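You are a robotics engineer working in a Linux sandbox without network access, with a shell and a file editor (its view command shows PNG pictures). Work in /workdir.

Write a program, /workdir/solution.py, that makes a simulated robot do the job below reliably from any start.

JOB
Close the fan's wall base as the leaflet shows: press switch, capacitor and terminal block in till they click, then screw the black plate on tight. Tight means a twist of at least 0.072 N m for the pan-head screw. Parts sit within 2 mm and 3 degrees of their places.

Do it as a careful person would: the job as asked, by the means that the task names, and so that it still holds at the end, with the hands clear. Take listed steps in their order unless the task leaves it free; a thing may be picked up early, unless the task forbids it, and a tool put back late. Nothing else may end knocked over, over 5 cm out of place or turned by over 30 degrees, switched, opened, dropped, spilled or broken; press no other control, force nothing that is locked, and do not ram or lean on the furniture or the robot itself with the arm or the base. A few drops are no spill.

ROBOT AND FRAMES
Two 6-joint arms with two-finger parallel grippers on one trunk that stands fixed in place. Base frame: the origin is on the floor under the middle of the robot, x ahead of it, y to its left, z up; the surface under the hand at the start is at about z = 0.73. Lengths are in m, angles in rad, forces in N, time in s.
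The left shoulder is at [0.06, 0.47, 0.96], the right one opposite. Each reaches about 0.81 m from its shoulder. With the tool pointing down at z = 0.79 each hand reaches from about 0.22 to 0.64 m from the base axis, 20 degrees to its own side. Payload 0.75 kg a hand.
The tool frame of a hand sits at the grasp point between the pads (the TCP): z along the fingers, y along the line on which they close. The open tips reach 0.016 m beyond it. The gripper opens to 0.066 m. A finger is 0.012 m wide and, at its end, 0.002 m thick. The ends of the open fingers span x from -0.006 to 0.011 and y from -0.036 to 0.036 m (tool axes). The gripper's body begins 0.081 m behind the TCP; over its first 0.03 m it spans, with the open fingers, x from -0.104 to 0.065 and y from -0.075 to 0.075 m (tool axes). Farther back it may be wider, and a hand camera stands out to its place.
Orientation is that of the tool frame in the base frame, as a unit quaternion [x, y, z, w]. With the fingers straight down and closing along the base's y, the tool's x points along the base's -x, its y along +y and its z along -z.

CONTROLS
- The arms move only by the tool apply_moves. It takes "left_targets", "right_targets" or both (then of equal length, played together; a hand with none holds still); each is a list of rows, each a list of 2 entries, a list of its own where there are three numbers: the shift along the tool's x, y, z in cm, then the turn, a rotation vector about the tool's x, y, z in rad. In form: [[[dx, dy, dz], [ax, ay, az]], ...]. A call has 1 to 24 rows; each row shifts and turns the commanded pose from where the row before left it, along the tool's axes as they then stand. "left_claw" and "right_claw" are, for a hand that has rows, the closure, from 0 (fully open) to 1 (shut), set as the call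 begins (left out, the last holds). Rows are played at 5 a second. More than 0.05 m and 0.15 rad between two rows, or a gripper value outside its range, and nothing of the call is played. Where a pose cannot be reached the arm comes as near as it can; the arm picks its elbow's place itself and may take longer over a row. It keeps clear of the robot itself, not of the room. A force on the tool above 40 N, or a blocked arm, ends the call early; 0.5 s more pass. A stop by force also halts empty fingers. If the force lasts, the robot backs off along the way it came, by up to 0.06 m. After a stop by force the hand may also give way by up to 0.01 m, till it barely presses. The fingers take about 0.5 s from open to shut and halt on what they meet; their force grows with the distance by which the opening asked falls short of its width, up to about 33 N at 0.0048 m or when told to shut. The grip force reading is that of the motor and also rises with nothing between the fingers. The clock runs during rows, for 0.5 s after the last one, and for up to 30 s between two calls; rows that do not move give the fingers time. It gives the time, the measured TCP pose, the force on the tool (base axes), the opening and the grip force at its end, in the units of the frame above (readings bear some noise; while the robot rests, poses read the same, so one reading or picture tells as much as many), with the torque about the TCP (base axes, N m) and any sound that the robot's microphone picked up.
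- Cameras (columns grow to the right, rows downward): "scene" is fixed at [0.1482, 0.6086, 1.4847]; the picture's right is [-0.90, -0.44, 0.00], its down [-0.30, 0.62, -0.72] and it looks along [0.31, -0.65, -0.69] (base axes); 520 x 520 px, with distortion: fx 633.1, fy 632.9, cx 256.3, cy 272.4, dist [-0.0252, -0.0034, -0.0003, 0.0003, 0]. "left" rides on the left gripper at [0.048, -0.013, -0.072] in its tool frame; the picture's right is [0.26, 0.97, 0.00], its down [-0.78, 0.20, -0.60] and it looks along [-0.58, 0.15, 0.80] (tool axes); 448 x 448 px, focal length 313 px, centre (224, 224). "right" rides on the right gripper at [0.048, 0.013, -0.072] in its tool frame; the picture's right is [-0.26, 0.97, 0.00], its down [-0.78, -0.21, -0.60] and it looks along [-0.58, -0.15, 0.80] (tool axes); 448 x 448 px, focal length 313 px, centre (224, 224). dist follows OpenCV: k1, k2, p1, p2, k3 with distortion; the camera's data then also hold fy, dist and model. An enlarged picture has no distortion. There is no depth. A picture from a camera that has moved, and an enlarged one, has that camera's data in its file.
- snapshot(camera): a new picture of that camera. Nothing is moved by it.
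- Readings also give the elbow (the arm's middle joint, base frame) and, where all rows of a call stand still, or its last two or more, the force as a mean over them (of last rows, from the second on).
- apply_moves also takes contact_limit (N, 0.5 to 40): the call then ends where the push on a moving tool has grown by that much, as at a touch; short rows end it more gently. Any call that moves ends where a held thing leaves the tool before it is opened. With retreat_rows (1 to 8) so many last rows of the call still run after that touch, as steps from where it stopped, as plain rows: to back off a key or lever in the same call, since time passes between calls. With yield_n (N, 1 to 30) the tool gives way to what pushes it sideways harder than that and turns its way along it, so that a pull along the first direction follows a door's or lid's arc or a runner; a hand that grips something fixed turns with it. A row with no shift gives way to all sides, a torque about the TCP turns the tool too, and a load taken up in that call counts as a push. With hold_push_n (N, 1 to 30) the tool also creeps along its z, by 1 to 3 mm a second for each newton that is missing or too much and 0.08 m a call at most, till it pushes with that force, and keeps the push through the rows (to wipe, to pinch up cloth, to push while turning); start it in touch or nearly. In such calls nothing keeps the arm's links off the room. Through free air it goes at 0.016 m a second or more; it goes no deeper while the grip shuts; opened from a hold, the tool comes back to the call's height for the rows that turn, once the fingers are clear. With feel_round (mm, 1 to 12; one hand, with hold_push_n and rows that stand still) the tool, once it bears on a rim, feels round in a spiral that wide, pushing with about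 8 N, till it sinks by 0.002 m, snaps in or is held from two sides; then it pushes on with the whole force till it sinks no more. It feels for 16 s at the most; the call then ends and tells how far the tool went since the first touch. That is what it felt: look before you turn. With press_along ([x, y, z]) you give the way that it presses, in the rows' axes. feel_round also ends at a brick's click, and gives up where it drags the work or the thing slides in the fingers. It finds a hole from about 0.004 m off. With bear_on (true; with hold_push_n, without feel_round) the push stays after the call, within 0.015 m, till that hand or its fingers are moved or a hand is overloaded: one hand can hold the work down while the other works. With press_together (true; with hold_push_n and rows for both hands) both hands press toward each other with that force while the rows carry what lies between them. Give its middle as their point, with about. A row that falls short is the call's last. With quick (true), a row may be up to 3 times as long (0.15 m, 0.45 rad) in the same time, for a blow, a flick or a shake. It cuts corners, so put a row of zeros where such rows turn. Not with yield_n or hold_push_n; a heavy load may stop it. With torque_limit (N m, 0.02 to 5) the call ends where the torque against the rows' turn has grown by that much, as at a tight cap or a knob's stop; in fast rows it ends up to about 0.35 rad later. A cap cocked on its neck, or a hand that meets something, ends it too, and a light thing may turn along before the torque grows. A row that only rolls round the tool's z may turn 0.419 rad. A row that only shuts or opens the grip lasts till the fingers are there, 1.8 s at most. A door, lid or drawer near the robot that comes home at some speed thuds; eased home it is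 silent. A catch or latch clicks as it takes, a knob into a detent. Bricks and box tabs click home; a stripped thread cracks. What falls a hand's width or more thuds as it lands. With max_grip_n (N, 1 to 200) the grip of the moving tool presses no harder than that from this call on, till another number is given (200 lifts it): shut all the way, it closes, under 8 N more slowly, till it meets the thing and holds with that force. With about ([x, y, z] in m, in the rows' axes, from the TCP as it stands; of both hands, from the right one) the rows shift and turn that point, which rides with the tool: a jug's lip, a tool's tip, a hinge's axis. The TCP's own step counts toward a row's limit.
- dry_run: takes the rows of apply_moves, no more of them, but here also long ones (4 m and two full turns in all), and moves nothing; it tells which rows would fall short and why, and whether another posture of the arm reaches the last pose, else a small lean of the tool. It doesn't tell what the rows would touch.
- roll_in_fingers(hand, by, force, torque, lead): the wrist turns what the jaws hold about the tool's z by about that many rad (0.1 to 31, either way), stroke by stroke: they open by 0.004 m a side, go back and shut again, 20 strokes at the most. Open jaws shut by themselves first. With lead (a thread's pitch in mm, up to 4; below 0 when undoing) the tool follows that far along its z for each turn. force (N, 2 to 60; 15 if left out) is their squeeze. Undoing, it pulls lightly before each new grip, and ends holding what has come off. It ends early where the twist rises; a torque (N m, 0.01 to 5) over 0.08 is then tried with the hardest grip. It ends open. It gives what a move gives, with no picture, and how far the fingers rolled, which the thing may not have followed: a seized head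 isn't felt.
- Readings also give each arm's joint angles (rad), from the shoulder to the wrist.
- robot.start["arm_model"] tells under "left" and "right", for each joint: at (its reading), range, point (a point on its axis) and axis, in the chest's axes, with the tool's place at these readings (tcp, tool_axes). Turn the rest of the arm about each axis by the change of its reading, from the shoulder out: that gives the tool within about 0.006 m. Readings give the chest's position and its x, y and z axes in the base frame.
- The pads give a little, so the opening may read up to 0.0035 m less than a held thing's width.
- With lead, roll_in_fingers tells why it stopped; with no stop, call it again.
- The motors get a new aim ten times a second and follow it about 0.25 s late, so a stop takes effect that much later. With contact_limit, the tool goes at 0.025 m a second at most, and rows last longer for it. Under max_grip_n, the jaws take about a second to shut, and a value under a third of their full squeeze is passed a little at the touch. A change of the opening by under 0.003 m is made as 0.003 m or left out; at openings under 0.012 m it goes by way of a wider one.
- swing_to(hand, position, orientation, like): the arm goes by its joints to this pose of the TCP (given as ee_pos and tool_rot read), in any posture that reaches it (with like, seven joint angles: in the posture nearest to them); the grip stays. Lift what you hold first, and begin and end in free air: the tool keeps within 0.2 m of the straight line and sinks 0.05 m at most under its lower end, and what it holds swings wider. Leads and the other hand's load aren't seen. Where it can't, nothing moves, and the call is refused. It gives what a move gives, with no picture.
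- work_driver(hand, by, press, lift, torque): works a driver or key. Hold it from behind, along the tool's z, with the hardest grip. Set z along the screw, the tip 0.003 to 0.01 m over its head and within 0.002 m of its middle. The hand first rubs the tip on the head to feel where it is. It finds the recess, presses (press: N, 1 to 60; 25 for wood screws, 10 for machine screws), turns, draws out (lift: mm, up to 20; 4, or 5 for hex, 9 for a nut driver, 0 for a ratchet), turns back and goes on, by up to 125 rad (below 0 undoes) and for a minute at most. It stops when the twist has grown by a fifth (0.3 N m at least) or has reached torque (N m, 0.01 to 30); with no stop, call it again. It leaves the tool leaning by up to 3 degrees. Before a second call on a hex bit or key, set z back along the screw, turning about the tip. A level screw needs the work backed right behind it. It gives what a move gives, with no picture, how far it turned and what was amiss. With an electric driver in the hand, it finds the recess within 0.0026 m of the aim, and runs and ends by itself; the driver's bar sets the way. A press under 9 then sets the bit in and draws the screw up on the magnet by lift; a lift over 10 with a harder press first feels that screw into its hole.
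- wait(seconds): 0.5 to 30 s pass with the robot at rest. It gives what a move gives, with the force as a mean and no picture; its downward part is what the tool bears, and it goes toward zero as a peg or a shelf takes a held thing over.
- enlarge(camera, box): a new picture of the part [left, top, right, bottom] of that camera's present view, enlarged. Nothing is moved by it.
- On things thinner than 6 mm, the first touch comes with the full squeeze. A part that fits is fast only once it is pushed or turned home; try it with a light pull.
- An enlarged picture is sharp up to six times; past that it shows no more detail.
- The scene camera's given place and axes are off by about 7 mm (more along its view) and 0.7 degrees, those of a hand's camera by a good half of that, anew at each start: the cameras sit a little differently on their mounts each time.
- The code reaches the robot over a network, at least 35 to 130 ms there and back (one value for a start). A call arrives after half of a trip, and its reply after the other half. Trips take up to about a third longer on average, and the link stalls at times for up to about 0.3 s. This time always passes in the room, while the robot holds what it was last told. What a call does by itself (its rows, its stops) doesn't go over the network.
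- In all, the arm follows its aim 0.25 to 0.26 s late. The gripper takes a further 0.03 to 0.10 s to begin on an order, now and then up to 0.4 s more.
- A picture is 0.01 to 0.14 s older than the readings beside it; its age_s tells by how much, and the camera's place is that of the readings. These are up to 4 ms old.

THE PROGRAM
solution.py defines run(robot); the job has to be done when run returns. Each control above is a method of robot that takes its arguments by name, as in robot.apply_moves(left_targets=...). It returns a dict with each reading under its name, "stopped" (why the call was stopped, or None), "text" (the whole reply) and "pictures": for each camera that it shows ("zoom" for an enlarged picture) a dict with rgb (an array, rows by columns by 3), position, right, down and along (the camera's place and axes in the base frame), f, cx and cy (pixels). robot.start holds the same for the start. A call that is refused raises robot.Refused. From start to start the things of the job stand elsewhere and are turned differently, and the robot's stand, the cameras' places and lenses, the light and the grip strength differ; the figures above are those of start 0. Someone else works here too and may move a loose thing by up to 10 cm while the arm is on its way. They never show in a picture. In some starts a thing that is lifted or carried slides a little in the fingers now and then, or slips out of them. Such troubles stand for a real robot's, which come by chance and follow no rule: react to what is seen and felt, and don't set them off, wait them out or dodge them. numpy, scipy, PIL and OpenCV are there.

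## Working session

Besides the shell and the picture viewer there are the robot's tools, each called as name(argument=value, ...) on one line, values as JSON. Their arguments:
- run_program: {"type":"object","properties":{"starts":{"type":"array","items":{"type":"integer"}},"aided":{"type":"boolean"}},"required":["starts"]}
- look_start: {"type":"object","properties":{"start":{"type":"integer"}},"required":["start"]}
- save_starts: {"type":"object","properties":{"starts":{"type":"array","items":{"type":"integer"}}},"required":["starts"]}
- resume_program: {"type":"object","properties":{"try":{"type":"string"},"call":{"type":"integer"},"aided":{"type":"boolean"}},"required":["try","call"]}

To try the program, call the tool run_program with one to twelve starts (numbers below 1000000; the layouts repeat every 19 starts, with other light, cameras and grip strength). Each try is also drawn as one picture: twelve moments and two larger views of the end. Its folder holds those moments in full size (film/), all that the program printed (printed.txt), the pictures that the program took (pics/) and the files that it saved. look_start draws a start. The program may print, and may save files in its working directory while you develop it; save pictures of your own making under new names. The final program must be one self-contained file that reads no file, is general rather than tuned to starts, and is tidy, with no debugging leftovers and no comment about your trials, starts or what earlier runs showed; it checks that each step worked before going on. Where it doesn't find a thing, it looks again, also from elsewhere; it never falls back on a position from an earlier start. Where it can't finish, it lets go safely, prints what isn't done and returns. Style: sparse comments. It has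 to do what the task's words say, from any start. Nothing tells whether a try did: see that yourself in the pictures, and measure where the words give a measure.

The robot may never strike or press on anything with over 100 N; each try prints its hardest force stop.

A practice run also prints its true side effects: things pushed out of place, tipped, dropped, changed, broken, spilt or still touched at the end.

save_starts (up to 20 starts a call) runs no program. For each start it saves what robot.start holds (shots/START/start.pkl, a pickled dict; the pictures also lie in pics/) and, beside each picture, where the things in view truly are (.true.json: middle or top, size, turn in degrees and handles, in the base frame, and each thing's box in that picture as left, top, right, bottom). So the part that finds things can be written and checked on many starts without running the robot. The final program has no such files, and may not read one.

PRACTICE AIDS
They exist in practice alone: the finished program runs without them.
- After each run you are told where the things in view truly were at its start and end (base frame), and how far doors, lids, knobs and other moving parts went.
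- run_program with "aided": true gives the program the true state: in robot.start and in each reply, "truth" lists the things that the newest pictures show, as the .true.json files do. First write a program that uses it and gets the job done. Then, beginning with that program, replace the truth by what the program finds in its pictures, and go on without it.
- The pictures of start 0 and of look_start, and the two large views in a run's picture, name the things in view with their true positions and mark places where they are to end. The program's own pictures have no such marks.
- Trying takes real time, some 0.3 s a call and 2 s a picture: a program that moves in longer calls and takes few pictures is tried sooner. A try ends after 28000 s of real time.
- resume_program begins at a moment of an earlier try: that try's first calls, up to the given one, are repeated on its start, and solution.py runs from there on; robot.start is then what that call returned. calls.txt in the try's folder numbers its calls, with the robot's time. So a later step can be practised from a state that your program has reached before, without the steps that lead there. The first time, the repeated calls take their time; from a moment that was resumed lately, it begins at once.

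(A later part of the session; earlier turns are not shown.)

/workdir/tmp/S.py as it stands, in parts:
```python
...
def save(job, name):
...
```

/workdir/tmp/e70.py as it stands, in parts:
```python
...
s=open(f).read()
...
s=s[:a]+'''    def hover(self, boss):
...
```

run_program(starts=[100,101,102,103,104,105,106,107,108,109,110,111])

```text
start 100: the program ran to its end; ended at 2351 s after 1523 calls; force stops 0; side effects: none; picture: runs/064_start100/film.png
truly, at the start (base frame, m): black hanger plate middle [0.456, -0.407, 0.748], turned -162.0 degrees; rotary switch block middle [0.552, 0.124, 0.756], turned 70.0 degrees; plug-in capacitor middle [0.554, 0.201, 0.746], turned 31.0 degrees; terminal block middle [0.608, 0.234, 0.747], turned 77.0 degrees; pan-head screw middle [0.413, 0.116, 0.734], turned 39.0 degrees; pan-head screw middle [0.626, 0.278, 0.733], turned -21.0 degrees; pan-head screw middle [0.6, 0.042, 0.742], turned -45.0 degrees; pan-head screw middle [0.62, 0.043, 0.733], turned 73.0 degrees; green screwdriver middle [0.451, 0.197, 0.754], turned -90.0 degrees; open base housing middle [0.513, -0.104, 0.769], turned -90.0 degrees; cradle board middle [0.513, -0.108, 0.749], turned -90.0 degrees
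truly, at the end (base frame, m): black hanger plate middle [0.502, -0.093, 0.796], turned -88.0 degrees; rotary switch block middle [0.501, -0.032, 0.763], turned 91.0 degrees; plug-in capacitor middle [0.502, -0.087, 0.772], turned 92.0 degrees; terminal block middle [0.504, -0.141, 0.771], turned 92.0 degrees; pan-head screw middle [0.483, -0.191, 0.787], turned -1.0 degrees; pan-head screw middle [0.543, 0.0, 0.787], turned 96.0 degrees; pan-head screw middle [0.527, -0.19, 0.787], turned 120.0 degrees; pan-head screw middle [0.457, -0.002, 0.787], turned 75.0 degrees; green screwdriver middle [0.426, 0.196, 0.754], turned -91.0 degrees; open base housing middle [0.503, -0.104, 0.769], turned -88.0 degrees; cradle board middle [0.502, -0.107, 0.749], turned -88.0 degrees
Screw 1 held a twist of 0.084 N m: tight
Screw 2 held a twist of 0.073 N m: tight
Screw 3 held a twist of 0.135 N m: tight
Screw 4 held a twist of 0.144 N m: tight

start 101: the program ran to its end; ended at 2491 s after 1570 calls; force stops 0; side effects: none; picture: runs/064_start101/film.png
truly, at the start (base frame, m): black hanger plate middle [0.463, -0.353, 0.748], turned -90.0 degrees; rotary switch block middle [0.469, 0.179, 0.759], turned -127.0 degrees; plug-in capacitor middle [0.407, 0.112, 0.746], turned -23.0 degrees; terminal block middle [0.474, 0.335, 0.747], turned 47.0 degrees; pan-head screw middle [0.534, 0.106, 0.742], turned 3.0 degrees; pan-head screw middle [0.577, 0.249, 0.733], turned -160.0 degrees; pan-head screw middle [0.357, 0.115, 0.733], turned 162.0 degrees; green screwdriver middle [0.401, 0.247, 0.754], turned -90.0 degrees; open base housing middle [0.463, -0.054, 0.769], turned -90.0 degrees; cradle board middle [0.463, -0.058, 0.749], turned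 -90.0 degrees; blue shorts middle [0.702, 0.333, 0.763], its own corners (two of the hem, then the upper outer ends) [[0.754, 0.324, 0.731], [0.749, 0.441, 0.731], [0.641, 0.455, 0.733], [0.614, 0.306, 0.733]], the middle of its top edge [0.686, 0.411, 0.731], 18% lying open; wall base leaflet middle [0.707, -0.024, 0.863], turned -84.0 degrees
truly, at the end (base frame, m): black hanger plate middle [0.442, -0.035, 0.796], turned -88.0 degrees; pan-head screw middle [0.483, 0.058, 0.787], turned 59.0 degrees; pan-head screw middle [0.397, 0.056, 0.787], turned 50.0 degrees; pan-head screw middle [0.423, -0.133, 0.787], turned 98.0 degrees; pan-head screw middle [0.467, -0.132, 0.787], turned 105.0 degrees; green screwdriver middle [0.373, 0.253, 0.754], turned -89.0 degrees; yellow t-shirt middle [0.679, -0.453, 0.765], its own corners (two of the hem, then the upper outer ends) [[0.76, -0.458, 0.732], [0.684, -0.476, 0.731], [0.663, -0.355, 0.731], [0.74, -0.526, 0.733]], the middle of its top edge [0.587, -0.4, 0.732], 17% lying open; blue shorts middle [0.702, 0.333, 0.763], its own corners (two of the hem, then the upper outer ends) [[0.754, 0.324, 0.731], [0.749, 0.441, 0.731], [0.641, 0.455, 0.733], [0.614, 0.306, 0.733]], the middle of its top edge [0.686, 0.411, 0.731], 18% lying open
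Screw 1 held a twist of 0.083 N m: tight
Screw 2 held a twist of 0.131 N m: tight
Screw 3 held a twist of 0.127 N m: tight
Screw 4 held a twist of 0.111 N m: tight

start 102: the program ran to its end; ended at 2475 s after 1607 calls; force stops 0; side effects: none; picture: runs/064_start102/film.png
truly, at the start (base frame, m): black hanger plate middle [0.422, -0.358, 0.748], turned -124.0 degrees; rotary switch block middle [0.559, 0.13, 0.756], turned 12.0 degrees; plug-in capacitor middle [0.522, 0.193, 0.746], turned -27.0 degrees; terminal block middle [0.521, 0.307, 0.75], turned -90.0 degrees; pan-head screw middle [0.468, 0.342, 0.742], turned -59.0 degrees; pan-head screw middle [0.35, 0.191, 0.733], turned -4.0 degrees; pan-head screw middle [0.552, 0.281, 0.742], turned 84.0 degrees; pan-head screw middle [0.573, 0.229, 0.733], turned 79.0 degrees; open base housing middle [0.463, -0.054, 0.769], turned -90.0 degrees; cradle board middle [0.463, -0.058, 0.749], turned -90.0 degrees; green screwdriver middle [0.401, 0.247, 0.754], turned -90.0 degrees; wall base leaflet middle [0.717, -0.045, 0.863], turned -86.0 degrees
truly, at the end (base frame, m): black hanger plate middle [0.457, -0.041, 0.796], turned -89.0 degrees; plug-in capacitor middle [0.457, -0.035, 0.772], turned 91.0 degrees; terminal block middle [0.458, -0.089, 0.771], turned -89.0 degrees; pan-head screw middle [0.481, -0.139, 0.787], turned 74.0 degrees; pan-head screw middle [0.498, 0.052, 0.787], turned -131.0 degrees; pan-head screw middle [0.412, 0.049, 0.787], turned 59.0 degrees; pan-head screw middle [0.437, -0.14, 0.787], turned 158.0 degrees; green screwdriver middle [0.386, 0.247, 0.754], turned -89.0 degrees; yellow t-shirt middle [0.679, -0.453, 0.765], its own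 corners (two of the hem, then the upper outer ends) [[0.76, -0.458, 0.732], [0.684, -0.476, 0.731], [0.663, -0.355, 0.731], [0.74, -0.526, 0.733]], the middle of its top edge [0.587, -0.4, 0.732], 17% lying open; blue shorts middle [0.702, 0.333, 0.763], its own corners (two of the hem, then the upper outer ends) [[0.754, 0.324, 0.731], [0.749, 0.441, 0.731], [0.641, 0.455, 0.733], [0.614, 0.306, 0.733]], the middle of its top edge [0.686, 0.411, 0.731], 18% lying open; open base housing middle [0.457, -0.052, 0.769], turned -89.0 degrees
Screw 1 held a twist of 0.105 N m: tight
Screw 2 held a twist of 0.086 N m: tight
Screw 3 held a twist of 0.118 N m: tight
Screw 4 held a twist of 0.121 N m: tight

start 103: the program ran to its end; ended at 2561 s after 1528 calls; force stops 0; side effects: none; picture: runs/064_start103/film.png
truly, at the start (base frame, m): black hanger plate middle [0.478, -0.429, 0.748], turned -83.0 degrees; rotary switch block middle [0.582, 0.081, 0.747], turned 5.0 degrees; plug-in capacitor middle [0.468, 0.284, 0.746], turned -130.0 degrees; terminal block middle [0.521, 0.257, 0.75], turned -90.0 degrees; pan-head screw middle [0.566, 0.283, 0.733], turned 35.0 degrees; pan-head screw middle [0.575, 0.138, 0.734], turned 53.0 degrees; pan-head screw middle [0.362, 0.028, 0.733], turned -142.0 degrees; pan-head screw middle [0.582, 0.214, 0.733], turned -96.0 degrees; open base housing middle [0.463, -0.104, 0.769], turned -90.0 degrees; cradle board middle [0.463, -0.108, 0.749], turned -90.0 degrees; green screwdriver middle [0.401, 0.197, 0.754], turned -90.0 degrees
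truly, at the end (base frame, m): black hanger plate middle [0.447, -0.087, 0.796], turned -88.0 degrees; plug-in capacitor middle [0.447, -0.081, 0.772], turned -90.0 degrees; terminal block middle [0.448, -0.135, 0.771], turned -87.0 degrees; pan-head screw middle [0.487, 0.006, 0.787], turned 72.0 degrees; pan-head screw middle [0.472, -0.185, 0.787], turned 130.0 degrees; pan-head screw middle [0.401, 0.003, 0.787], turned 41.0 degrees; pan-head screw middle [0.428, -0.186, 0.787], turned 125.0 degrees; green screwdriver middle [0.376, 0.201, 0.754], turned -89.0 degrees; open base housing middle [0.447, -0.098, 0.769], turned -88.0 degrees; cradle board middle [0.446, -0.103, 0.749], turned -88.0 degrees; yellow t-shirt middle [0.679, -0.503, 0.765], its own corners (two of the hem, then the upper outer ends) [[0.76, -0.508, 0.732], [0.684, -0.526, 0.731], [0.663, -0.405, 0.731], [0.74, -0.576, 0.733]], the middle of its top edge [0.587, -0.45, 0.732], 17% lying open; blue shorts middle [0.702, 0.283, 0.763], its own corners (two of the hem, then the upper outer ends) [[0.754, 0.274, 0.731], [0.749, 0.391, 0.731], [0.641, 0.405, 0.733], [0.614, 0.256, 0.733]], the middle of its top edge [0.686, 0.361, 0.731], 18% lying open
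Screw 1 held a twist of 0.134 N m: tight
Screw 2 held a twist of 0.097 N m: tight
Screw 3 held a twist of 0.130 N m: tight
Screw 4 held a twist of 0.124 N m: tight

start 104: the program ran to its end; ended at 2554 s after 1618 calls; force stops 0; side effects: none; picture: runs/064_start104/film.png
truly, at the start (base frame, m): black hanger plate middle [0.463, -0.403, 0.748], turned -90.0 degrees; rotary switch block middle [0.518, 0.114, 0.761], turned -113.0 degrees; plug-in capacitor middle [0.563, 0.167, 0.745], turned 52.0 degrees; terminal block middle [0.52, 0.241, 0.747], turned -111.0 degrees; pan-head screw middle [0.4, 0.078, 0.742], turned 150.0 degrees; pan-head screw middle [0.359, 0.232, 0.738], turned 137.0 degrees; pan-head screw middle [0.488, 0.174, 0.742], turned 133.0 degrees; pan-head screw middle [0.447, 0.262, 0.742], turned 157.0 degrees; open base housing middle [0.463, -0.104, 0.769], turned -90.0 degrees; cradle board middle [0.463, -0.108, 0.749], turned -90.0 degrees; green screwdriver middle [0.401, 0.197, 0.754], turned -90.0 degrees; wall base leaflet middle [0.706, -0.099, 0.863], turned -86.0 degrees
truly, at the end (base frame, m): black hanger plate middle [0.455, -0.098, 0.796], turned -89.0 degrees; pan-head screw middle [0.435, -0.196, 0.787], turned 126.0 degrees; pan-head screw middle [0.479, -0.195, 0.787], turned -142.0 degrees; pan-head screw middle [0.411, -0.007, 0.787], turned 55.0 degrees; pan-head screw middle [0.497, -0.005, 0.787], turned 44.0 degrees; green screwdriver middle [0.388, 0.191, 0.754], turned -89.0 degrees; open base housing middle [0.456, -0.109, 0.769], turned -89.0 degrees; cradle board middle [0.455, -0.112, 0.749], turned -89.0 degrees; yellow t-shirt middle [0.679, -0.503, 0.765],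 its own corners (two of the hem, then the upper outer ends) [[0.76, -0.508, 0.732], [0.684, -0.526, 0.731], [0.663, -0.405, 0.731], [0.74, -0.576, 0.733]], the middle of its top edge [0.587, -0.45, 0.732], 17% lying open; blue shorts middle [0.702, 0.283, 0.763], its own corners (two of the hem, then the upper outer ends) [[0.754, 0.274, 0.731], [0.749, 0.391, 0.731], [0.641, 0.405, 0.733], [0.614, 0.256, 0.733]], the middle of its top edge [0.686, 0.361, 0.731], 18% lying open
fastening screw 1: a screw's head cannot be seen
Screw 1 held a twist of 0.084 N m: tight
Screw 2 held a twist of 0.123 N m: tight
Screw 3 held a twist of 0.081 N m: tight
Screw 4 held a twist of 0.121 N m: tight

start 105: the program ran to its end; ended at 2510 s after 1607 calls; force stops 0; side effects: none; picture: runs/064_start105/film.png
truly, at the start (base frame, m): black hanger plate middle [0.418, -0.285, 0.748], turned -176.0 degrees; rotary switch block middle [0.489, 0.169, 0.756], turned 92.0 degrees; plug-in capacitor middle [0.408, 0.112, 0.746], turned 179.0 degrees; terminal block middle [0.463, 0.119, 0.747], turned 94.0 degrees; pan-head screw middle [0.357, 0.215, 0.733], turned 144.0 degrees; pan-head screw middle [0.546, 0.346, 0.742], turned -136.0 degrees; pan-head screw middle [0.545, 0.295, 0.742], turned -147.0 degrees; pan-head screw middle [0.493, 0.248, 0.742], turned -43.0 degrees; open base housing middle [0.463, -0.054, 0.769], turned -90.0 degrees; cradle board middle [0.463, -0.058, 0.749], turned -90.0 degrees; green screwdriver middle [0.401, 0.247, 0.754], turned -90.0 degrees; wall base leaflet middle [0.704, -0.06, 0.863], turned -89.0 degrees
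truly, at the end (base frame, m): black hanger plate middle [0.456, -0.041, 0.796], turned -87.0 degrees; terminal block middle [0.458, -0.089, 0.771], turned 92.0 degrees; pan-head screw middle [0.408, 0.049, 0.787], turned -30.0 degrees; pan-head screw middle [0.482, -0.138, 0.787], turned 102.0 degrees; pan-head screw middle [0.439, -0.14, 0.787], turned 61.0 degrees; pan-head screw middle [0.494, 0.053, 0.787], turned 75.0 degrees; green screwdriver middle [0.379, 0.245, 0.754], turned -88.0 degrees; yellow t-shirt middle [0.679, -0.453, 0.765], its own corners (two of the hem, then the upper outer ends) [[0.76, -0.458, 0.732], [0.684, -0.476, 0.731], [0.663, -0.355, 0.731], [0.74, -0.526, 0.733]], the middle of its top edge [0.587, -0.4, 0.732], 17% lying open; blue shorts middle [0.702, 0.333, 0.763], its own corners (two of the hem, then the upper outer ends) [[0.754, 0.324, 0.731], [0.749, 0.441, 0.731], [0.641, 0.455, 0.733], [0.614, 0.306, 0.733]], the middle of its top edge [0.686, 0.411, 0.731], 18% lying open; open base housing middle [0.456, -0.052, 0.769], turned -87.0 degrees
Screw 1 held a twist of 0.078 N m: tight
Screw 2 held a twist of 0.126 N m: tight
Screw 3 held a twist of 0.106 N m: tight
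Screw 4 held a twist of 0.139 N m: tight

start 106: the program ran to its end; ended at 2552 s after 1563 calls; force stops 0; side effects: none; picture: runs/064_start106/film.png
truly, at the start (base frame, m): black hanger plate middle [0.513, -0.353, 0.748], turned -90.0 degrees; rotary switch block middle [0.568, 0.147, 0.761], turned -90.0 degrees; plug-in capacitor middle [0.575, 0.253, 0.746], turned 91.0 degrees; terminal block middle [0.583, 0.346, 0.747], turned -134.0 degrees; pan-head screw middle [0.533, 0.292, 0.743], turned -178.0 degrees; pan-head screw middle [0.536, 0.341, 0.743], turned -19.0 degrees; pan-head screw middle [0.55, 0.194, 0.743], turned 150.0 degrees; pan-head screw middle [0.625, 0.128, 0.733], turned -114.0 degrees; green screwdriver middle [0.451, 0.247, 0.754], turned -90.0 degrees; open base housing middle [0.513, -0.054, 0.769], turned -90.0 degrees; cradle board middle [0.513, -0.058, 0.749], turned -90.0 degrees
truly, at the end (base frame, m): black hanger plate middle [0.496, -0.034, 0.796], turned -88.0 degrees; rotary switch block middle [0.493, 0.026, 0.763], turned -179.0 degrees; plug-in capacitor middle [0.495, -0.028, 0.772], turned 93.0 degrees; terminal block middle [0.498, -0.082, 0.771], turned 91.0 degrees; pan-head screw middle [0.478, -0.133, 0.787], turned 70.0 degrees; pan-head screw middle [0.449, 0.056, 0.787], turned 101.0 degrees; pan-head screw middle [0.522, -0.131, 0.787], turned 66.0 degrees; pan-head screw middle [0.535, 0.059, 0.787], turned 25.0 degrees; green screwdriver middle [0.421, 0.254, 0.754], turned -88.0 degrees
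Screw 1 held a twist of 0.094 N m: tight
Screw 2 held a twist of 0.107 N m: tight
Screw 3 held a twist of 0.136 N m: tight
Screw 4 held a twist of 0.129 N m: tight

start 107: the program ran to its end; ended at 1007 s after 589 calls; force stops 0; side effects: none; picture: runs/064_start107/film.png
truly, at the start (base frame, m): black hanger plate middle [0.563, -0.353, 0.748], turned -90.0 degrees; rotary switch block middle [0.599, 0.154, 0.761], turned 50.0 degrees; plug-in capacitor middle [0.651, 0.237, 0.746], turned 73.0 degrees; terminal block middle [0.553, 0.341, 0.747], turned 9.0 degrees; pan-head screw middle [0.478, 0.106, 0.742], turned -168.0 degrees; pan-head screw middle [0.661, 0.09, 0.738], turned 21.0 degrees; pan-head screw middle [0.63, 0.307, 0.742], turned -28.0 degrees; pan-head screw middle [0.53, 0.123, 0.742], turned -171.0 degrees; green screwdriver middle [0.501, 0.247, 0.754], turned -90.0 degrees; open base housing middle [0.563, -0.054, 0.769], turned -90.0 degrees; cradle board middle [0.563, -0.058, 0.749], turned -90.0 degrees
truly, at the end (base frame, m): black hanger plate middle [0.436, -0.271, 0.748], turned -93.0 degrees; rotary switch block middle [0.458, 0.099, 0.771], turned -93.0 degrees; plug-in capacitor middle [0.456, 0.042, 0.783], turned 86.0 degrees; terminal block middle [0.473, 0.422, 0.747], turned 5.0 degrees; pan-head screw middle [0.379, 0.193, 0.742], turned -173.0 degrees; pan-head screw middle [0.56, 0.074, 0.733], turned -164.0 degrees; pan-head screw middle [0.547, 0.381, 0.742], turned -30.0 degrees; pan-head screw middle [0.432, 0.206, 0.742], turned -176.0 degrees; green screwdriver middle [0.412, 0.332, 0.754], turned -94.0 degrees; open base housing middle [0.454, 0.027, 0.776], turned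 -94.0 degrees
pressing in the capacitor: the capacitor does not click home
pressing in the capacitor: the capacitor is not where it was
pressing in the capacitor: the housing is nowhere to be seen
pressing in the capacitor: the housing is nowhere to be seen
pressing in the capacitor: the housing is nowhere to be seen
pressing in the capacitor: the housing is nowhere to be seen
pressing in the capacitor: the housing is nowhere to be seen
pressing in the capacitor: the housing is nowhere to be seen
pressing in the capacitor: the housing is nowhere to be seen
pressing in the capacitor: the housing is nowhere to be seen
Not done: pressing in the capacitor, pressing in the terminal block, laying the plate on, fastening screw 1, fastening screw 2, fastening screw 3, fastening screw 4, putting the board back

start 108: the program ran to its end; ended at 2784 s after 1719 calls; force stops 0; side effects: none; picture: runs/064_start108/film.png
truly, at the start (base frame, m): black hanger plate middle [0.463, -0.403, 0.748], turned -90.0 degrees; rotary switch block middle [0.571, 0.106, 0.752], turned 0.0 degrees; plug-in capacitor middle [0.473, 0.27, 0.746], turned 1.0 degrees; terminal block middle [0.544, 0.249, 0.747], turned 100.0 degrees; pan-head screw middle [0.51, 0.143, 0.742], turned 51.0 degrees; pan-head screw middle [0.352, 0.129, 0.733], turned 166.0 degrees; pan-head screw middle [0.522, 0.059, 0.742], turned -127.0 degrees; pan-head screw middle [0.456, 0.069, 0.742], turned -86.0 degrees; open base housing middle [0.463, -0.104, 0.769], turned -90.0 degrees; cradle board middle [0.463, -0.108, 0.749], turned -90.0 degrees; green screwdriver middle [0.401, 0.197, 0.754], turned -90.0 degrees; wall base leaflet middle [0.699, -0.101, 0.863], turned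 -89.0 degrees
truly, at the end (base frame, m): black hanger plate middle [0.457, -0.095, 0.796], turned -89.0 degrees; plug-in capacitor middle [0.457, -0.089, 0.772], turned 93.0 degrees; terminal block middle [0.458, -0.143, 0.771], turned -88.0 degrees; pan-head screw middle [0.482, -0.192, 0.787], turned 86.0 degrees; pan-head screw middle [0.411, -0.004, 0.787], turned -50.0 degrees; pan-head screw middle [0.438, -0.193, 0.787], turned 104.0 degrees; pan-head screw middle [0.497, -0.002, 0.787], turned 54.0 degrees; green screwdriver middle [0.386, 0.194, 0.754], turned -88.0 degrees; open base housing middle [0.457, -0.106, 0.769], turned -88.0 degrees; cradle board middle [0.456, -0.109, 0.749], turned -88.0 degrees; yellow t-shirt middle [0.679, -0.503, 0.765], its own corners (two of the hem, then the upper outer ends) [[0.76, -0.508, 0.732], [0.684, -0.526, 0.731], [0.663, -0.405, 0.731], [0.74, -0.576, 0.733]], the middle of its top edge [0.587, -0.45, 0.732], 17% lying open; blue shorts middle [0.702, 0.283, 0.763], its own corners (two of the hem, then the upper outer ends) [[0.754, 0.274, 0.731], [0.749, 0.391, 0.731], [0.641, 0.405, 0.733], [0.614, 0.256, 0.733]], the middle of its top edge [0.686, 0.361, 0.731], 18% lying open
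pressing in the terminal block: the terminal block does not click home
Screw 1 held a twist of 0.123 N m: tight
Screw 2 held a twist of 0.096 N m: tight
Screw 3 held a twist of 0.093 N m: tight
Screw 4 held a twist of 0.099 N m: tight

start 109: the program ran to its end; ended at 2629 s after 1625 calls; force stops 0; side effects: none; picture: runs/064_start109/film.png
truly, at the start (base frame, m): black hanger plate middle [0.463, -0.403, 0.748], turned -90.0 degrees; rotary switch block middle [0.522, 0.166, 0.756], turned 141.0 degrees; plug-in capacitor middle [0.572, 0.205, 0.741], turned -81.0 degrees; terminal block middle [0.476, 0.262, 0.747], turned 175.0 degrees; pan-head screw middle [0.554, 0.044, 0.742], turned 47.0 degrees; pan-head screw middle [0.569, 0.141, 0.733], turned 22.0 degrees; pan-head screw middle [0.567, 0.096, 0.733], turned -85.0 degrees; pan-head screw middle [0.532, 0.06, 0.742], turned 18.0 degrees; green screwdriver middle [0.401, 0.197, 0.754], turned -90.0 degrees; open base housing middle [0.463, -0.104, 0.769], turned -90.0 degrees; cradle board middle [0.463, -0.108, 0.749], turned -90.0 degrees
truly, at the end (base frame, m): black hanger plate middle [0.444, -0.085, 0.796], turned -89.0 degrees; rotary switch block middle [0.442, -0.025, 0.763], turned 93.0 degrees; plug-in capacitor middle [0.444, -0.08, 0.772], turned 92.0 degrees; terminal block middle [0.445, -0.133, 0.771], turned 92.0 degrees; pan-head screw middle [0.468, -0.183, 0.787], turned 62.0 degrees; pan-head screw middle [0.424, -0.184, 0.787], turned 123.0 degrees; pan-head screw middle [0.485, 0.007, 0.787], turned 104.0 degrees; pan-head screw middle [0.399, 0.005, 0.787], turned 81.0 degrees; green screwdriver middle [0.374, 0.203, 0.754], turned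 -89.0 degrees; open base housing middle [0.444, -0.096, 0.769], turned -89.0 degrees; cradle board middle [0.443, -0.1, 0.749], turned -89.0 degrees; yellow t-shirt middle [0.679, -0.503, 0.765], its own corners (two of the hem, then the upper outer ends) [[0.76, -0.508, 0.732], [0.684, -0.526, 0.731], [0.663, -0.405, 0.731], [0.74, -0.576, 0.733]], the middle of its top edge [0.587, -0.45, 0.732], 17% lying open; blue shorts middle [0.702, 0.283, 0.763], its own corners (two of the hem, then the upper outer ends) [[0.754, 0.274, 0.731], [0.749, 0.391, 0.731], [0.641, 0.405, 0.733], [0.614, 0.256, 0.733]], the middle of its top edge [0.686, 0.361, 0.731], 18% lying open
Screw 1 held a twist of 0.171 N m: tight
Screw 2 held a twist of 0.089 N m: tight
Screw 3 held a twist of 0.079 N m: tight
Screw 4 held a twist of 0.106 N m: tight

start 110: the program ran to its end; ended at 2904 s after 1757 calls; force stops 1, the hardest at 40 N; side effects: none; picture: runs/064_start110/film.png
truly, at the start (base frame, m): black hanger plate middle [0.463, -0.453, 0.748], turned -90.0 degrees; rotary switch block middle [0.531, 0.088, 0.756], turned -122.0 degrees; plug-in capacitor middle [0.554, 0.131, 0.746], turned 28.0 degrees; terminal block middle [0.483, 0.185, 0.747], turned -83.0 degrees; pan-head screw middle [0.509, 0.246, 0.743], turned -5.0 degrees; pan-head screw middle [0.396, 0.014, 0.743], turned 83.0 degrees; pan-head screw middle [0.58, 0.195, 0.733], turned 110.0 degrees; pan-head screw middle [0.459, 0.024, 0.743], turned -52.0 degrees; green screwdriver middle [0.401, 0.147, 0.754], turned -90.0 degrees; open base housing middle [0.463, -0.154, 0.769], turned -90.0 degrees; cradle board middle [0.463, -0.158, 0.749], turned -90.0 degrees; wall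 base leaflet middle [0.678, -0.123, 0.863], turned -92.0 degrees
truly, at the end (base frame, m): black hanger plate middle [0.459, -0.149, 0.796], turned -88.0 degrees; rotary switch block middle [0.458, -0.088, 0.763], turned 93.0 degrees; plug-in capacitor middle [0.459, -0.143, 0.772], turned -88.0 degrees; terminal block middle [0.461, -0.197, 0.771], turned 91.0 degrees; pan-head screw middle [0.414, -0.058, 0.787], turned 126.0 degrees; pan-head screw middle [0.44, -0.247, 0.787], turned -11.0 degrees; pan-head screw middle [0.5, -0.056, 0.787], turned 60.0 degrees; pan-head screw middle [0.484, -0.246, 0.787], turned 92.0 degrees; green screwdriver middle [0.387, 0.141, 0.754], turned -88.0 degrees; open base housing middle [0.46, -0.16, 0.769], turned -88.0 degrees; cradle board middle [0.459, -0.162, 0.749], turned -88.0 degrees; yellow t-shirt middle [0.679, -0.553, 0.765], its own corners (two of the hem, then the upper outer ends) [[0.76, -0.558, 0.732], [0.684, -0.576, 0.731], [0.663, -0.455, 0.731], [0.74, -0.626, 0.733]], the middle of its top edge [0.587, -0.5, 0.732], 17% lying open
truly, parts that move: brown spares box left lid wing turns from 90 (shut) to 0 (open) degrees: 0 at the start, 0 to 0 on the way, 0 at the end; brown spares box lid turns from 90 (shut) to 0 (open) degrees: 0 at the start, 0 to 0 on the way, 0 at the end; brown spares box lid flap turns from 90 (shut) to 0 (open) degrees: 0 at the start, 0 to 0 on the way, 0 at the end
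bringing the board near: a move was stopped: stopped in row 4 (right hand): the force on the tool passed its limit at 40 N (the readings are from after the stop); the commanded pose is now the measured one
Screw 1 held a twist of 0.165 N m: tight
Screw 2 held a twist of 0.115 N m: tight
Screw 3 held a twist of 0.099 N m: tight
Screw 4 held a twist of 0.094 N m: tight

start 111: the program ran to its end; ended at 2556 s after 1528 calls; force stops 0; side effects: none; picture: runs/064_start111/film.png
truly, at the start (base frame, m): black hanger plate middle [0.472, -0.35, 0.748], turned -69.0 degrees; rotary switch block middle [0.508, 0.127, 0.756], turned -135.0 degrees; plug-in capacitor middle [0.614, 0.161, 0.744], turned -43.0 degrees; terminal block middle [0.576, 0.29, 0.747], turned -104.0 degrees; pan-head screw middle [0.543, 0.248, 0.742], turned 117.0 degrees; pan-head screw middle [0.553, 0.343, 0.742], turned -16.0 degrees; pan-head screw middle [0.626, 0.23, 0.733], turned 44.0 degrees; green screwdriver middle [0.451, 0.247, 0.754], turned -90.0 degrees; open base housing middle [0.513, -0.054, 0.769], turned -90.0 degrees; cradle board middle [0.513, -0.058, 0.749], turned -90.0 degrees; blue shorts middle [0.752, 0.333, 0.763], its own corners (two of the hem, then the upper outer ends) [[0.804, 0.324, 0.731], [0.799, 0.441, 0.731], [0.691, 0.455, 0.733], [0.664, 0.306, 0.733]], the middle of its top edge [0.736, 0.411, 0.731], 18% lying open; wall base leaflet middle [0.765, -0.017, 0.863], turned -87.0 degrees
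truly, at the end (base frame, m): black hanger plate middle [0.501, -0.039, 0.796], turned -88.0 degrees; terminal block middle [0.503, -0.087, 0.771], turned -87.0 degrees; pan-head screw middle [0.54, 0.055, 0.787], turned 67.0 degrees; pan-head screw middle [0.483, -0.138, 0.787], turned 126.0 degrees; pan-head screw middle [0.454, 0.051, 0.787], turned 115.0 degrees; green screwdriver middle [0.426, 0.248, 0.754], turned -88.0 degrees; yellow t-shirt middle [0.729, -0.453, 0.765], its own corners (two of the hem, then the upper outer ends) [[0.81, -0.458, 0.732], [0.734, -0.476, 0.731], [0.713, -0.355, 0.731], [0.79, -0.526, 0.733]], the middle of its top edge [0.637, -0.4, 0.732], 17% lying open
Screw 1 held a twist of 0.144 N m: tight
Screw 2 held a twist of 0.126 N m: tight
Screw 3 held a twist of 0.122 N m: tight
Screw 4 held a twist of 0.114 N m: tight
```

```bash
cd /workdir; cp solution.py tmp/final_064.py; cp -r lib lib_bak_064; ls runs/064_start107 runs/064_start107/film; ls runs/064_start107/pics | grep png | sort -n | awk -F_ '$1>=300' | tr '\n' ' '; sed -n 330,460p runs/064_start107/calls.txt | awk '{printf "%s %s %s; ", $1,$2,$4}'
```

```text
runs/064_start107:
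calls.txt
film
film.png
pics
printed.txt
solution.py

runs/064_start107/film:
00_0s.png
01_41s.png
02_76s.png
03_100s.png
04_146s.png
05_214s.png
06_317s.png
07_441s.png
08_626s.png
09_738s.png
10_869s.png
11_1007s.png
309_zoom.png 314_left.png 318_zoom.png 357_left.png 358_zoom.png 360_zoom.png 362_zoom.png 364_zoom.png 368_zoom.png 372_zoom.png 379_left.png 380_zoom.png 382_left.png 383_zoom.png 386_left.png 387_zoom.png 389_left.png 390_zoom.png 392_left.png 393_zoom.png 395_left.png 396_zoom.png 398_left.png 399_zoom.png 401_left.png 402_zoom.png 404_left.png 405_zoom.png 413_left.png 414_zoom.png 416_left.png 417_zoom.png 419_left.png 420_zoom.png 422_left.png 423_zoom.png 425_left.png 426_zoom.png 429_left.png 430_zoom.png 432_left.png 433_zoom.png 435_left.png 436_zoom.png 438_left.png 439_zoom.png 446_left.png 447_zoom.png 449_left.png 450_zoom.png 453_left.png 454_zoom.png 456_left.png 457_zoom.png 459_left.png 460_zoom.png 462_left.png 463_zoom.png 465_left.png 466_zoom.png 468_left.png 469_zoom.png 471_left.png 472_zoom.png 480_left.png 481_zoom.png 483_left.png 484_zoom.png 486_left.png 487_zoom.png 489_left.png 490_zoom.png 492_left.png 493_zoom.png 495_left.png 496_zoom.png 498_left.png 499_zoom.png 502_left.png 503_zoom.png 505_left.png 506_zoom.png 513_left.png 514_zoom.png 516_left.png 517_zoom.png 519_left.png 520_zoom.png 522_left.png 523_zoom.png 525_left.png 526_zoom.png 529_left.png 530_zoom.png 532_left.png 533_zoom.png 535_left.png 536_zoom.png 538_left.png 539_zoom.png 546_left.png 547_zoom.png 549_left.png 550_zoom.png 552_left.png 553_zoom.png 555_left.png 556_zoom.png 559_left.png 560_zoom.png 562_left.png 563_zoom.png 565_left.png 566_zoom.png 568_left.png 569_zoom.png 571_left.png 572_zoom.png 579_left.png 580_zoom.png 582_left.png 583_zoom.png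 585_left.png 586_zoom.png 589_left.png 590_zoom.png 592_left.png 593_zoom.png 595_left.png 596_zoom.png 598_left.png 599_zoom.png 601_left.png 602_zoom.png 604_left.png 605_zoom.png 612_left.png 613_zoom.png 615_left.png 616_zoom.png 619_left.png 620_zoom.png 622_left.png 623_zoom.png 625_left.png 626_zoom.png 628_left.png 629_zoom.png 631_left.png 632_zoom.png 634_left.png 635_zoom.png 637_left.png 638_zoom.png 330 574.5 apply_moves; 331 575.2 swing_to; 332 576.0 swing_to; 333 580.4 apply_moves; 334 585.0 apply_moves; 335 585.1 snapshot; 336 585.1 enlarge; 337 589.2 apply_moves; 338 589.2 snapshot; 339 589.3 enlarge; 340 594.4 apply_moves; 341 594.4 snapshot; 342 594.4 enlarge; 343 597.8 apply_moves; 344 597.9 snapshot; 345 597.9 enlarge; 346 602.6 apply_moves; 347 602.7 snapshot; 348 602.7 enlarge; 349 608.7 apply_moves; 350 608.7 snapshot; 351 608.8 enlarge; 352 612.3 apply_moves; 353 612.3 snapshot; 354 612.4 enlarge; 355 617.7 apply_moves; 356 617.7 snapshot; 357 617.8 enlarge; 358 623.5 apply_moves; 359 623.5 snapshot; 360 623.6 enlarge; 361 624.9 swing_to; 362 625.7 swing_to; 363 626.4 swing_to; 364 631.8 apply_moves; 365 633.0 apply_moves; 366 637.6 apply_moves; 367 637.7 snapshot; 368 637.7 enlarge; 369 642.0 apply_moves; 370 642.1 snapshot; 371 642.1 enlarge; 372 647.5 apply_moves; 373 647.5 snapshot; 374 647.6 enlarge; 375 651.1 apply_moves; 376 651.1 snapshot; 377 651.2 enlarge; 378 655.9 apply_moves; 379 656.0 snapshot; 380 656.0 enlarge; 381 661.9 apply_moves; 382 662.0 snapshot; 383 662.0 enlarge; 384 665.5 apply_moves; 385 665.5 snapshot; 386 665.6 enlarge; 387 670.9 apply_moves; 388 670.9 snapshot; 389 671.0 enlarge; 390 676.7 apply_moves; 391 676.7 snapshot; 392 676.8 enlarge; 393 678.0 swing_to; 394 678.8 swing_to; 395 679.6 swing_to; 396 685.0 apply_moves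; 397 686.2 apply_moves; 398 690.9 apply_moves; 399 690.9 snapshot; 400 691.0 enlarge; 401 695.3 apply_moves; 402 695.3 snapshot; 403 695.4 enlarge; 404 700.7 apply_moves; 405 700.7 snapshot; 406 700.8 enlarge; 407 704.3 apply_moves; 408 704.4 snapshot; 409 704.4 enlarge; 410 709.2 apply_moves; 411 709.2 snapshot; 412 709.3 enlarge; 413 715.2 apply_moves; 414 715.3 snapshot; 415 715.3 enlarge; 416 718.8 apply_moves; 417 718.9 snapshot; 418 718.9 enlarge; 419 724.2 apply_moves; 420 724.2 snapshot; 421 724.3 enlarge; 422 730.1 apply_moves; 423 730.1 snapshot; 424 730.2 enlarge; 425 731.5 swing_to; 426 732.2 swing_to; 427 733.0 swing_to; 428 738.5 apply_moves; 429 739.6 apply_moves; 430 744.2 apply_moves; 431 744.3 snapshot; 432 744.3 enlarge; 433 748.7 apply_moves; 434 748.7 snapshot; 435 748.8 enlarge; 436 754.1 apply_moves; 437 754.2 snapshot; 438 754.2 enlarge; 439 757.7 apply_moves; 440 757.8 snapshot; 441 757.8 enlarge; 442 762.5 apply_moves; 443 762.6 snapshot; 444 762.6 enlarge; 445 768.6 apply_moves; 446 768.7 snapshot; 447 768.7 enlarge; 448 772.3 apply_moves; 449 772.3 snapshot; 450 772.4 enlarge; 451 777.8 apply_moves; 452 777.8 snapshot; 453 777.8 enlarge; 454 783.6 apply_moves; 455 783.6 snapshot; 456 783.6 enlarge; 457 784.9 swing_to; 458 785.7 swing_to; 459 786.5 swing_to; 460 791.9 apply_moves; 
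```

View /workdir/runs/064_start107/film.png

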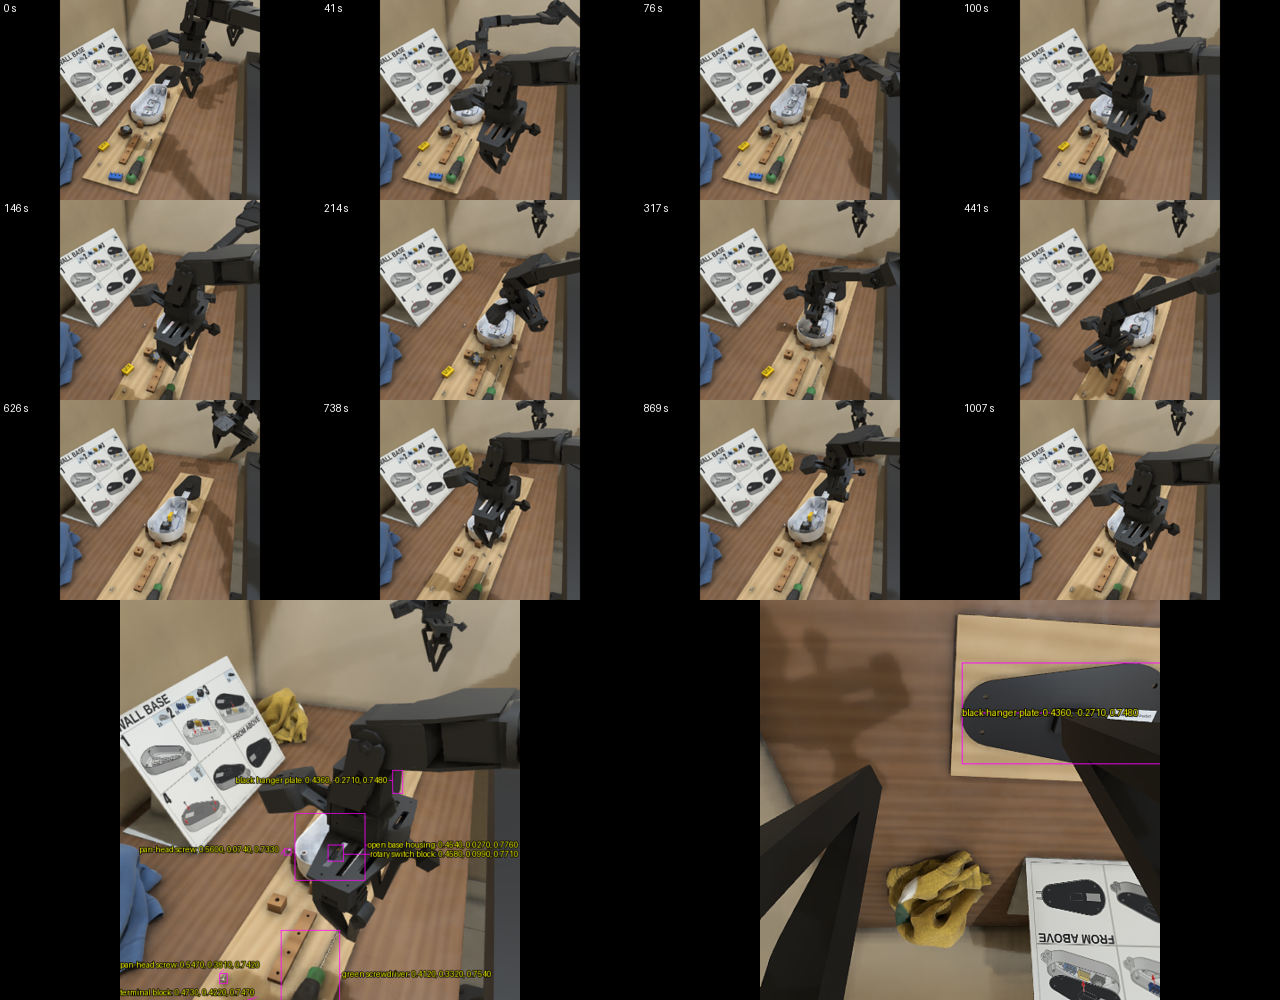

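```bash
cd /workdir; python - <<'EOF'
from PIL import Image, ImageDraw
fs=['314_left','318_zoom','357_left','358_zoom','360_zoom','362_zoom','364_zoom','368_zoom','372_zoom','379_left','380_zoom','383_zoom']
W=Image.new('RGB',(448*4,448*3))
for i,f in enumerate(fs):
    im=Image.open('runs/064_start107/pics/%s.png'%f).convert('RGB').resize((448,448)); ImageDraw.Draw(im).text((5,5),f,fill=(255,0,0)); W.paste(im,(i%4*448,i//4*448))
W.save('tmp/out.png')
EOF
sed -n 262,336p runs/064_start107/calls.txt | awk '{printf "%s %s %s; ", $1,$2,$4}'
```

```text
262 452.9 apply_moves; 263 454.2 apply_moves; 264 455.4 apply_moves; 265 456.6 apply_moves; 266 457.5 apply_moves; 267 458.9 apply_moves; 268 460.6 apply_moves; 269 460.7 enlarge; 270 461.5 swing_to; 271 466.9 apply_moves; 272 470.5 apply_moves; 273 470.5 snapshot; 274 471.3 swing_to; 275 472.9 apply_moves; 276 474.4 apply_moves; 277 474.5 enlarge; 278 475.3 apply_moves; 279 477.0 apply_moves; 280 478.4 apply_moves; 281 479.7 apply_moves; 282 481.1 apply_moves; 283 483.6 apply_moves; 284 485.0 apply_moves; 285 502.1 apply_moves; 286 502.9 swing_to; 287 504.3 apply_moves; 288 505.6 apply_moves; 289 507.6 apply_moves; 290 508.4 swing_to; 291 513.4 apply_moves; 292 514.5 apply_moves; 293 515.7 apply_moves; 294 517.0 apply_moves; 295 518.2 apply_moves; 296 519.3 apply_moves; 297 520.5 apply_moves; 298 521.6 apply_moves; 299 522.8 apply_moves; 300 524.0 apply_moves; 301 525.1 apply_moves; 302 526.4 apply_moves; 303 527.5 apply_moves; 304 528.7 apply_moves; 305 529.8 apply_moves; 306 531.2 apply_moves; 307 532.9 apply_moves; 308 533.7 swing_to; 309 534.9 apply_moves; 310 535.6 swing_to; 311 536.4 swing_to; 312 540.0 apply_moves; 313 544.6 apply_moves; 314 544.6 snapshot; 315 544.7 enlarge; 316 547.2 apply_moves; 317 547.3 enlarge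; 318 550.7 apply_moves; 319 550.7 enlarge; 320 555.2 apply_moves; 321 555.2 enlarge; 322 562.0 apply_moves; 323 563.4 apply_moves; 324 563.4 enlarge; 325 565.9 swing_to; 326 570.3 apply_moves; 327 571.9 apply_moves; 328 571.9 enlarge; 329 572.7 swing_to; 330 574.5 apply_moves; 331 575.2 swing_to; 332 576.0 swing_to; 333 580.4 apply_moves; 334 585.0 apply_moves; 335 585.1 snapshot; 336 585.1 enlarge; 
```

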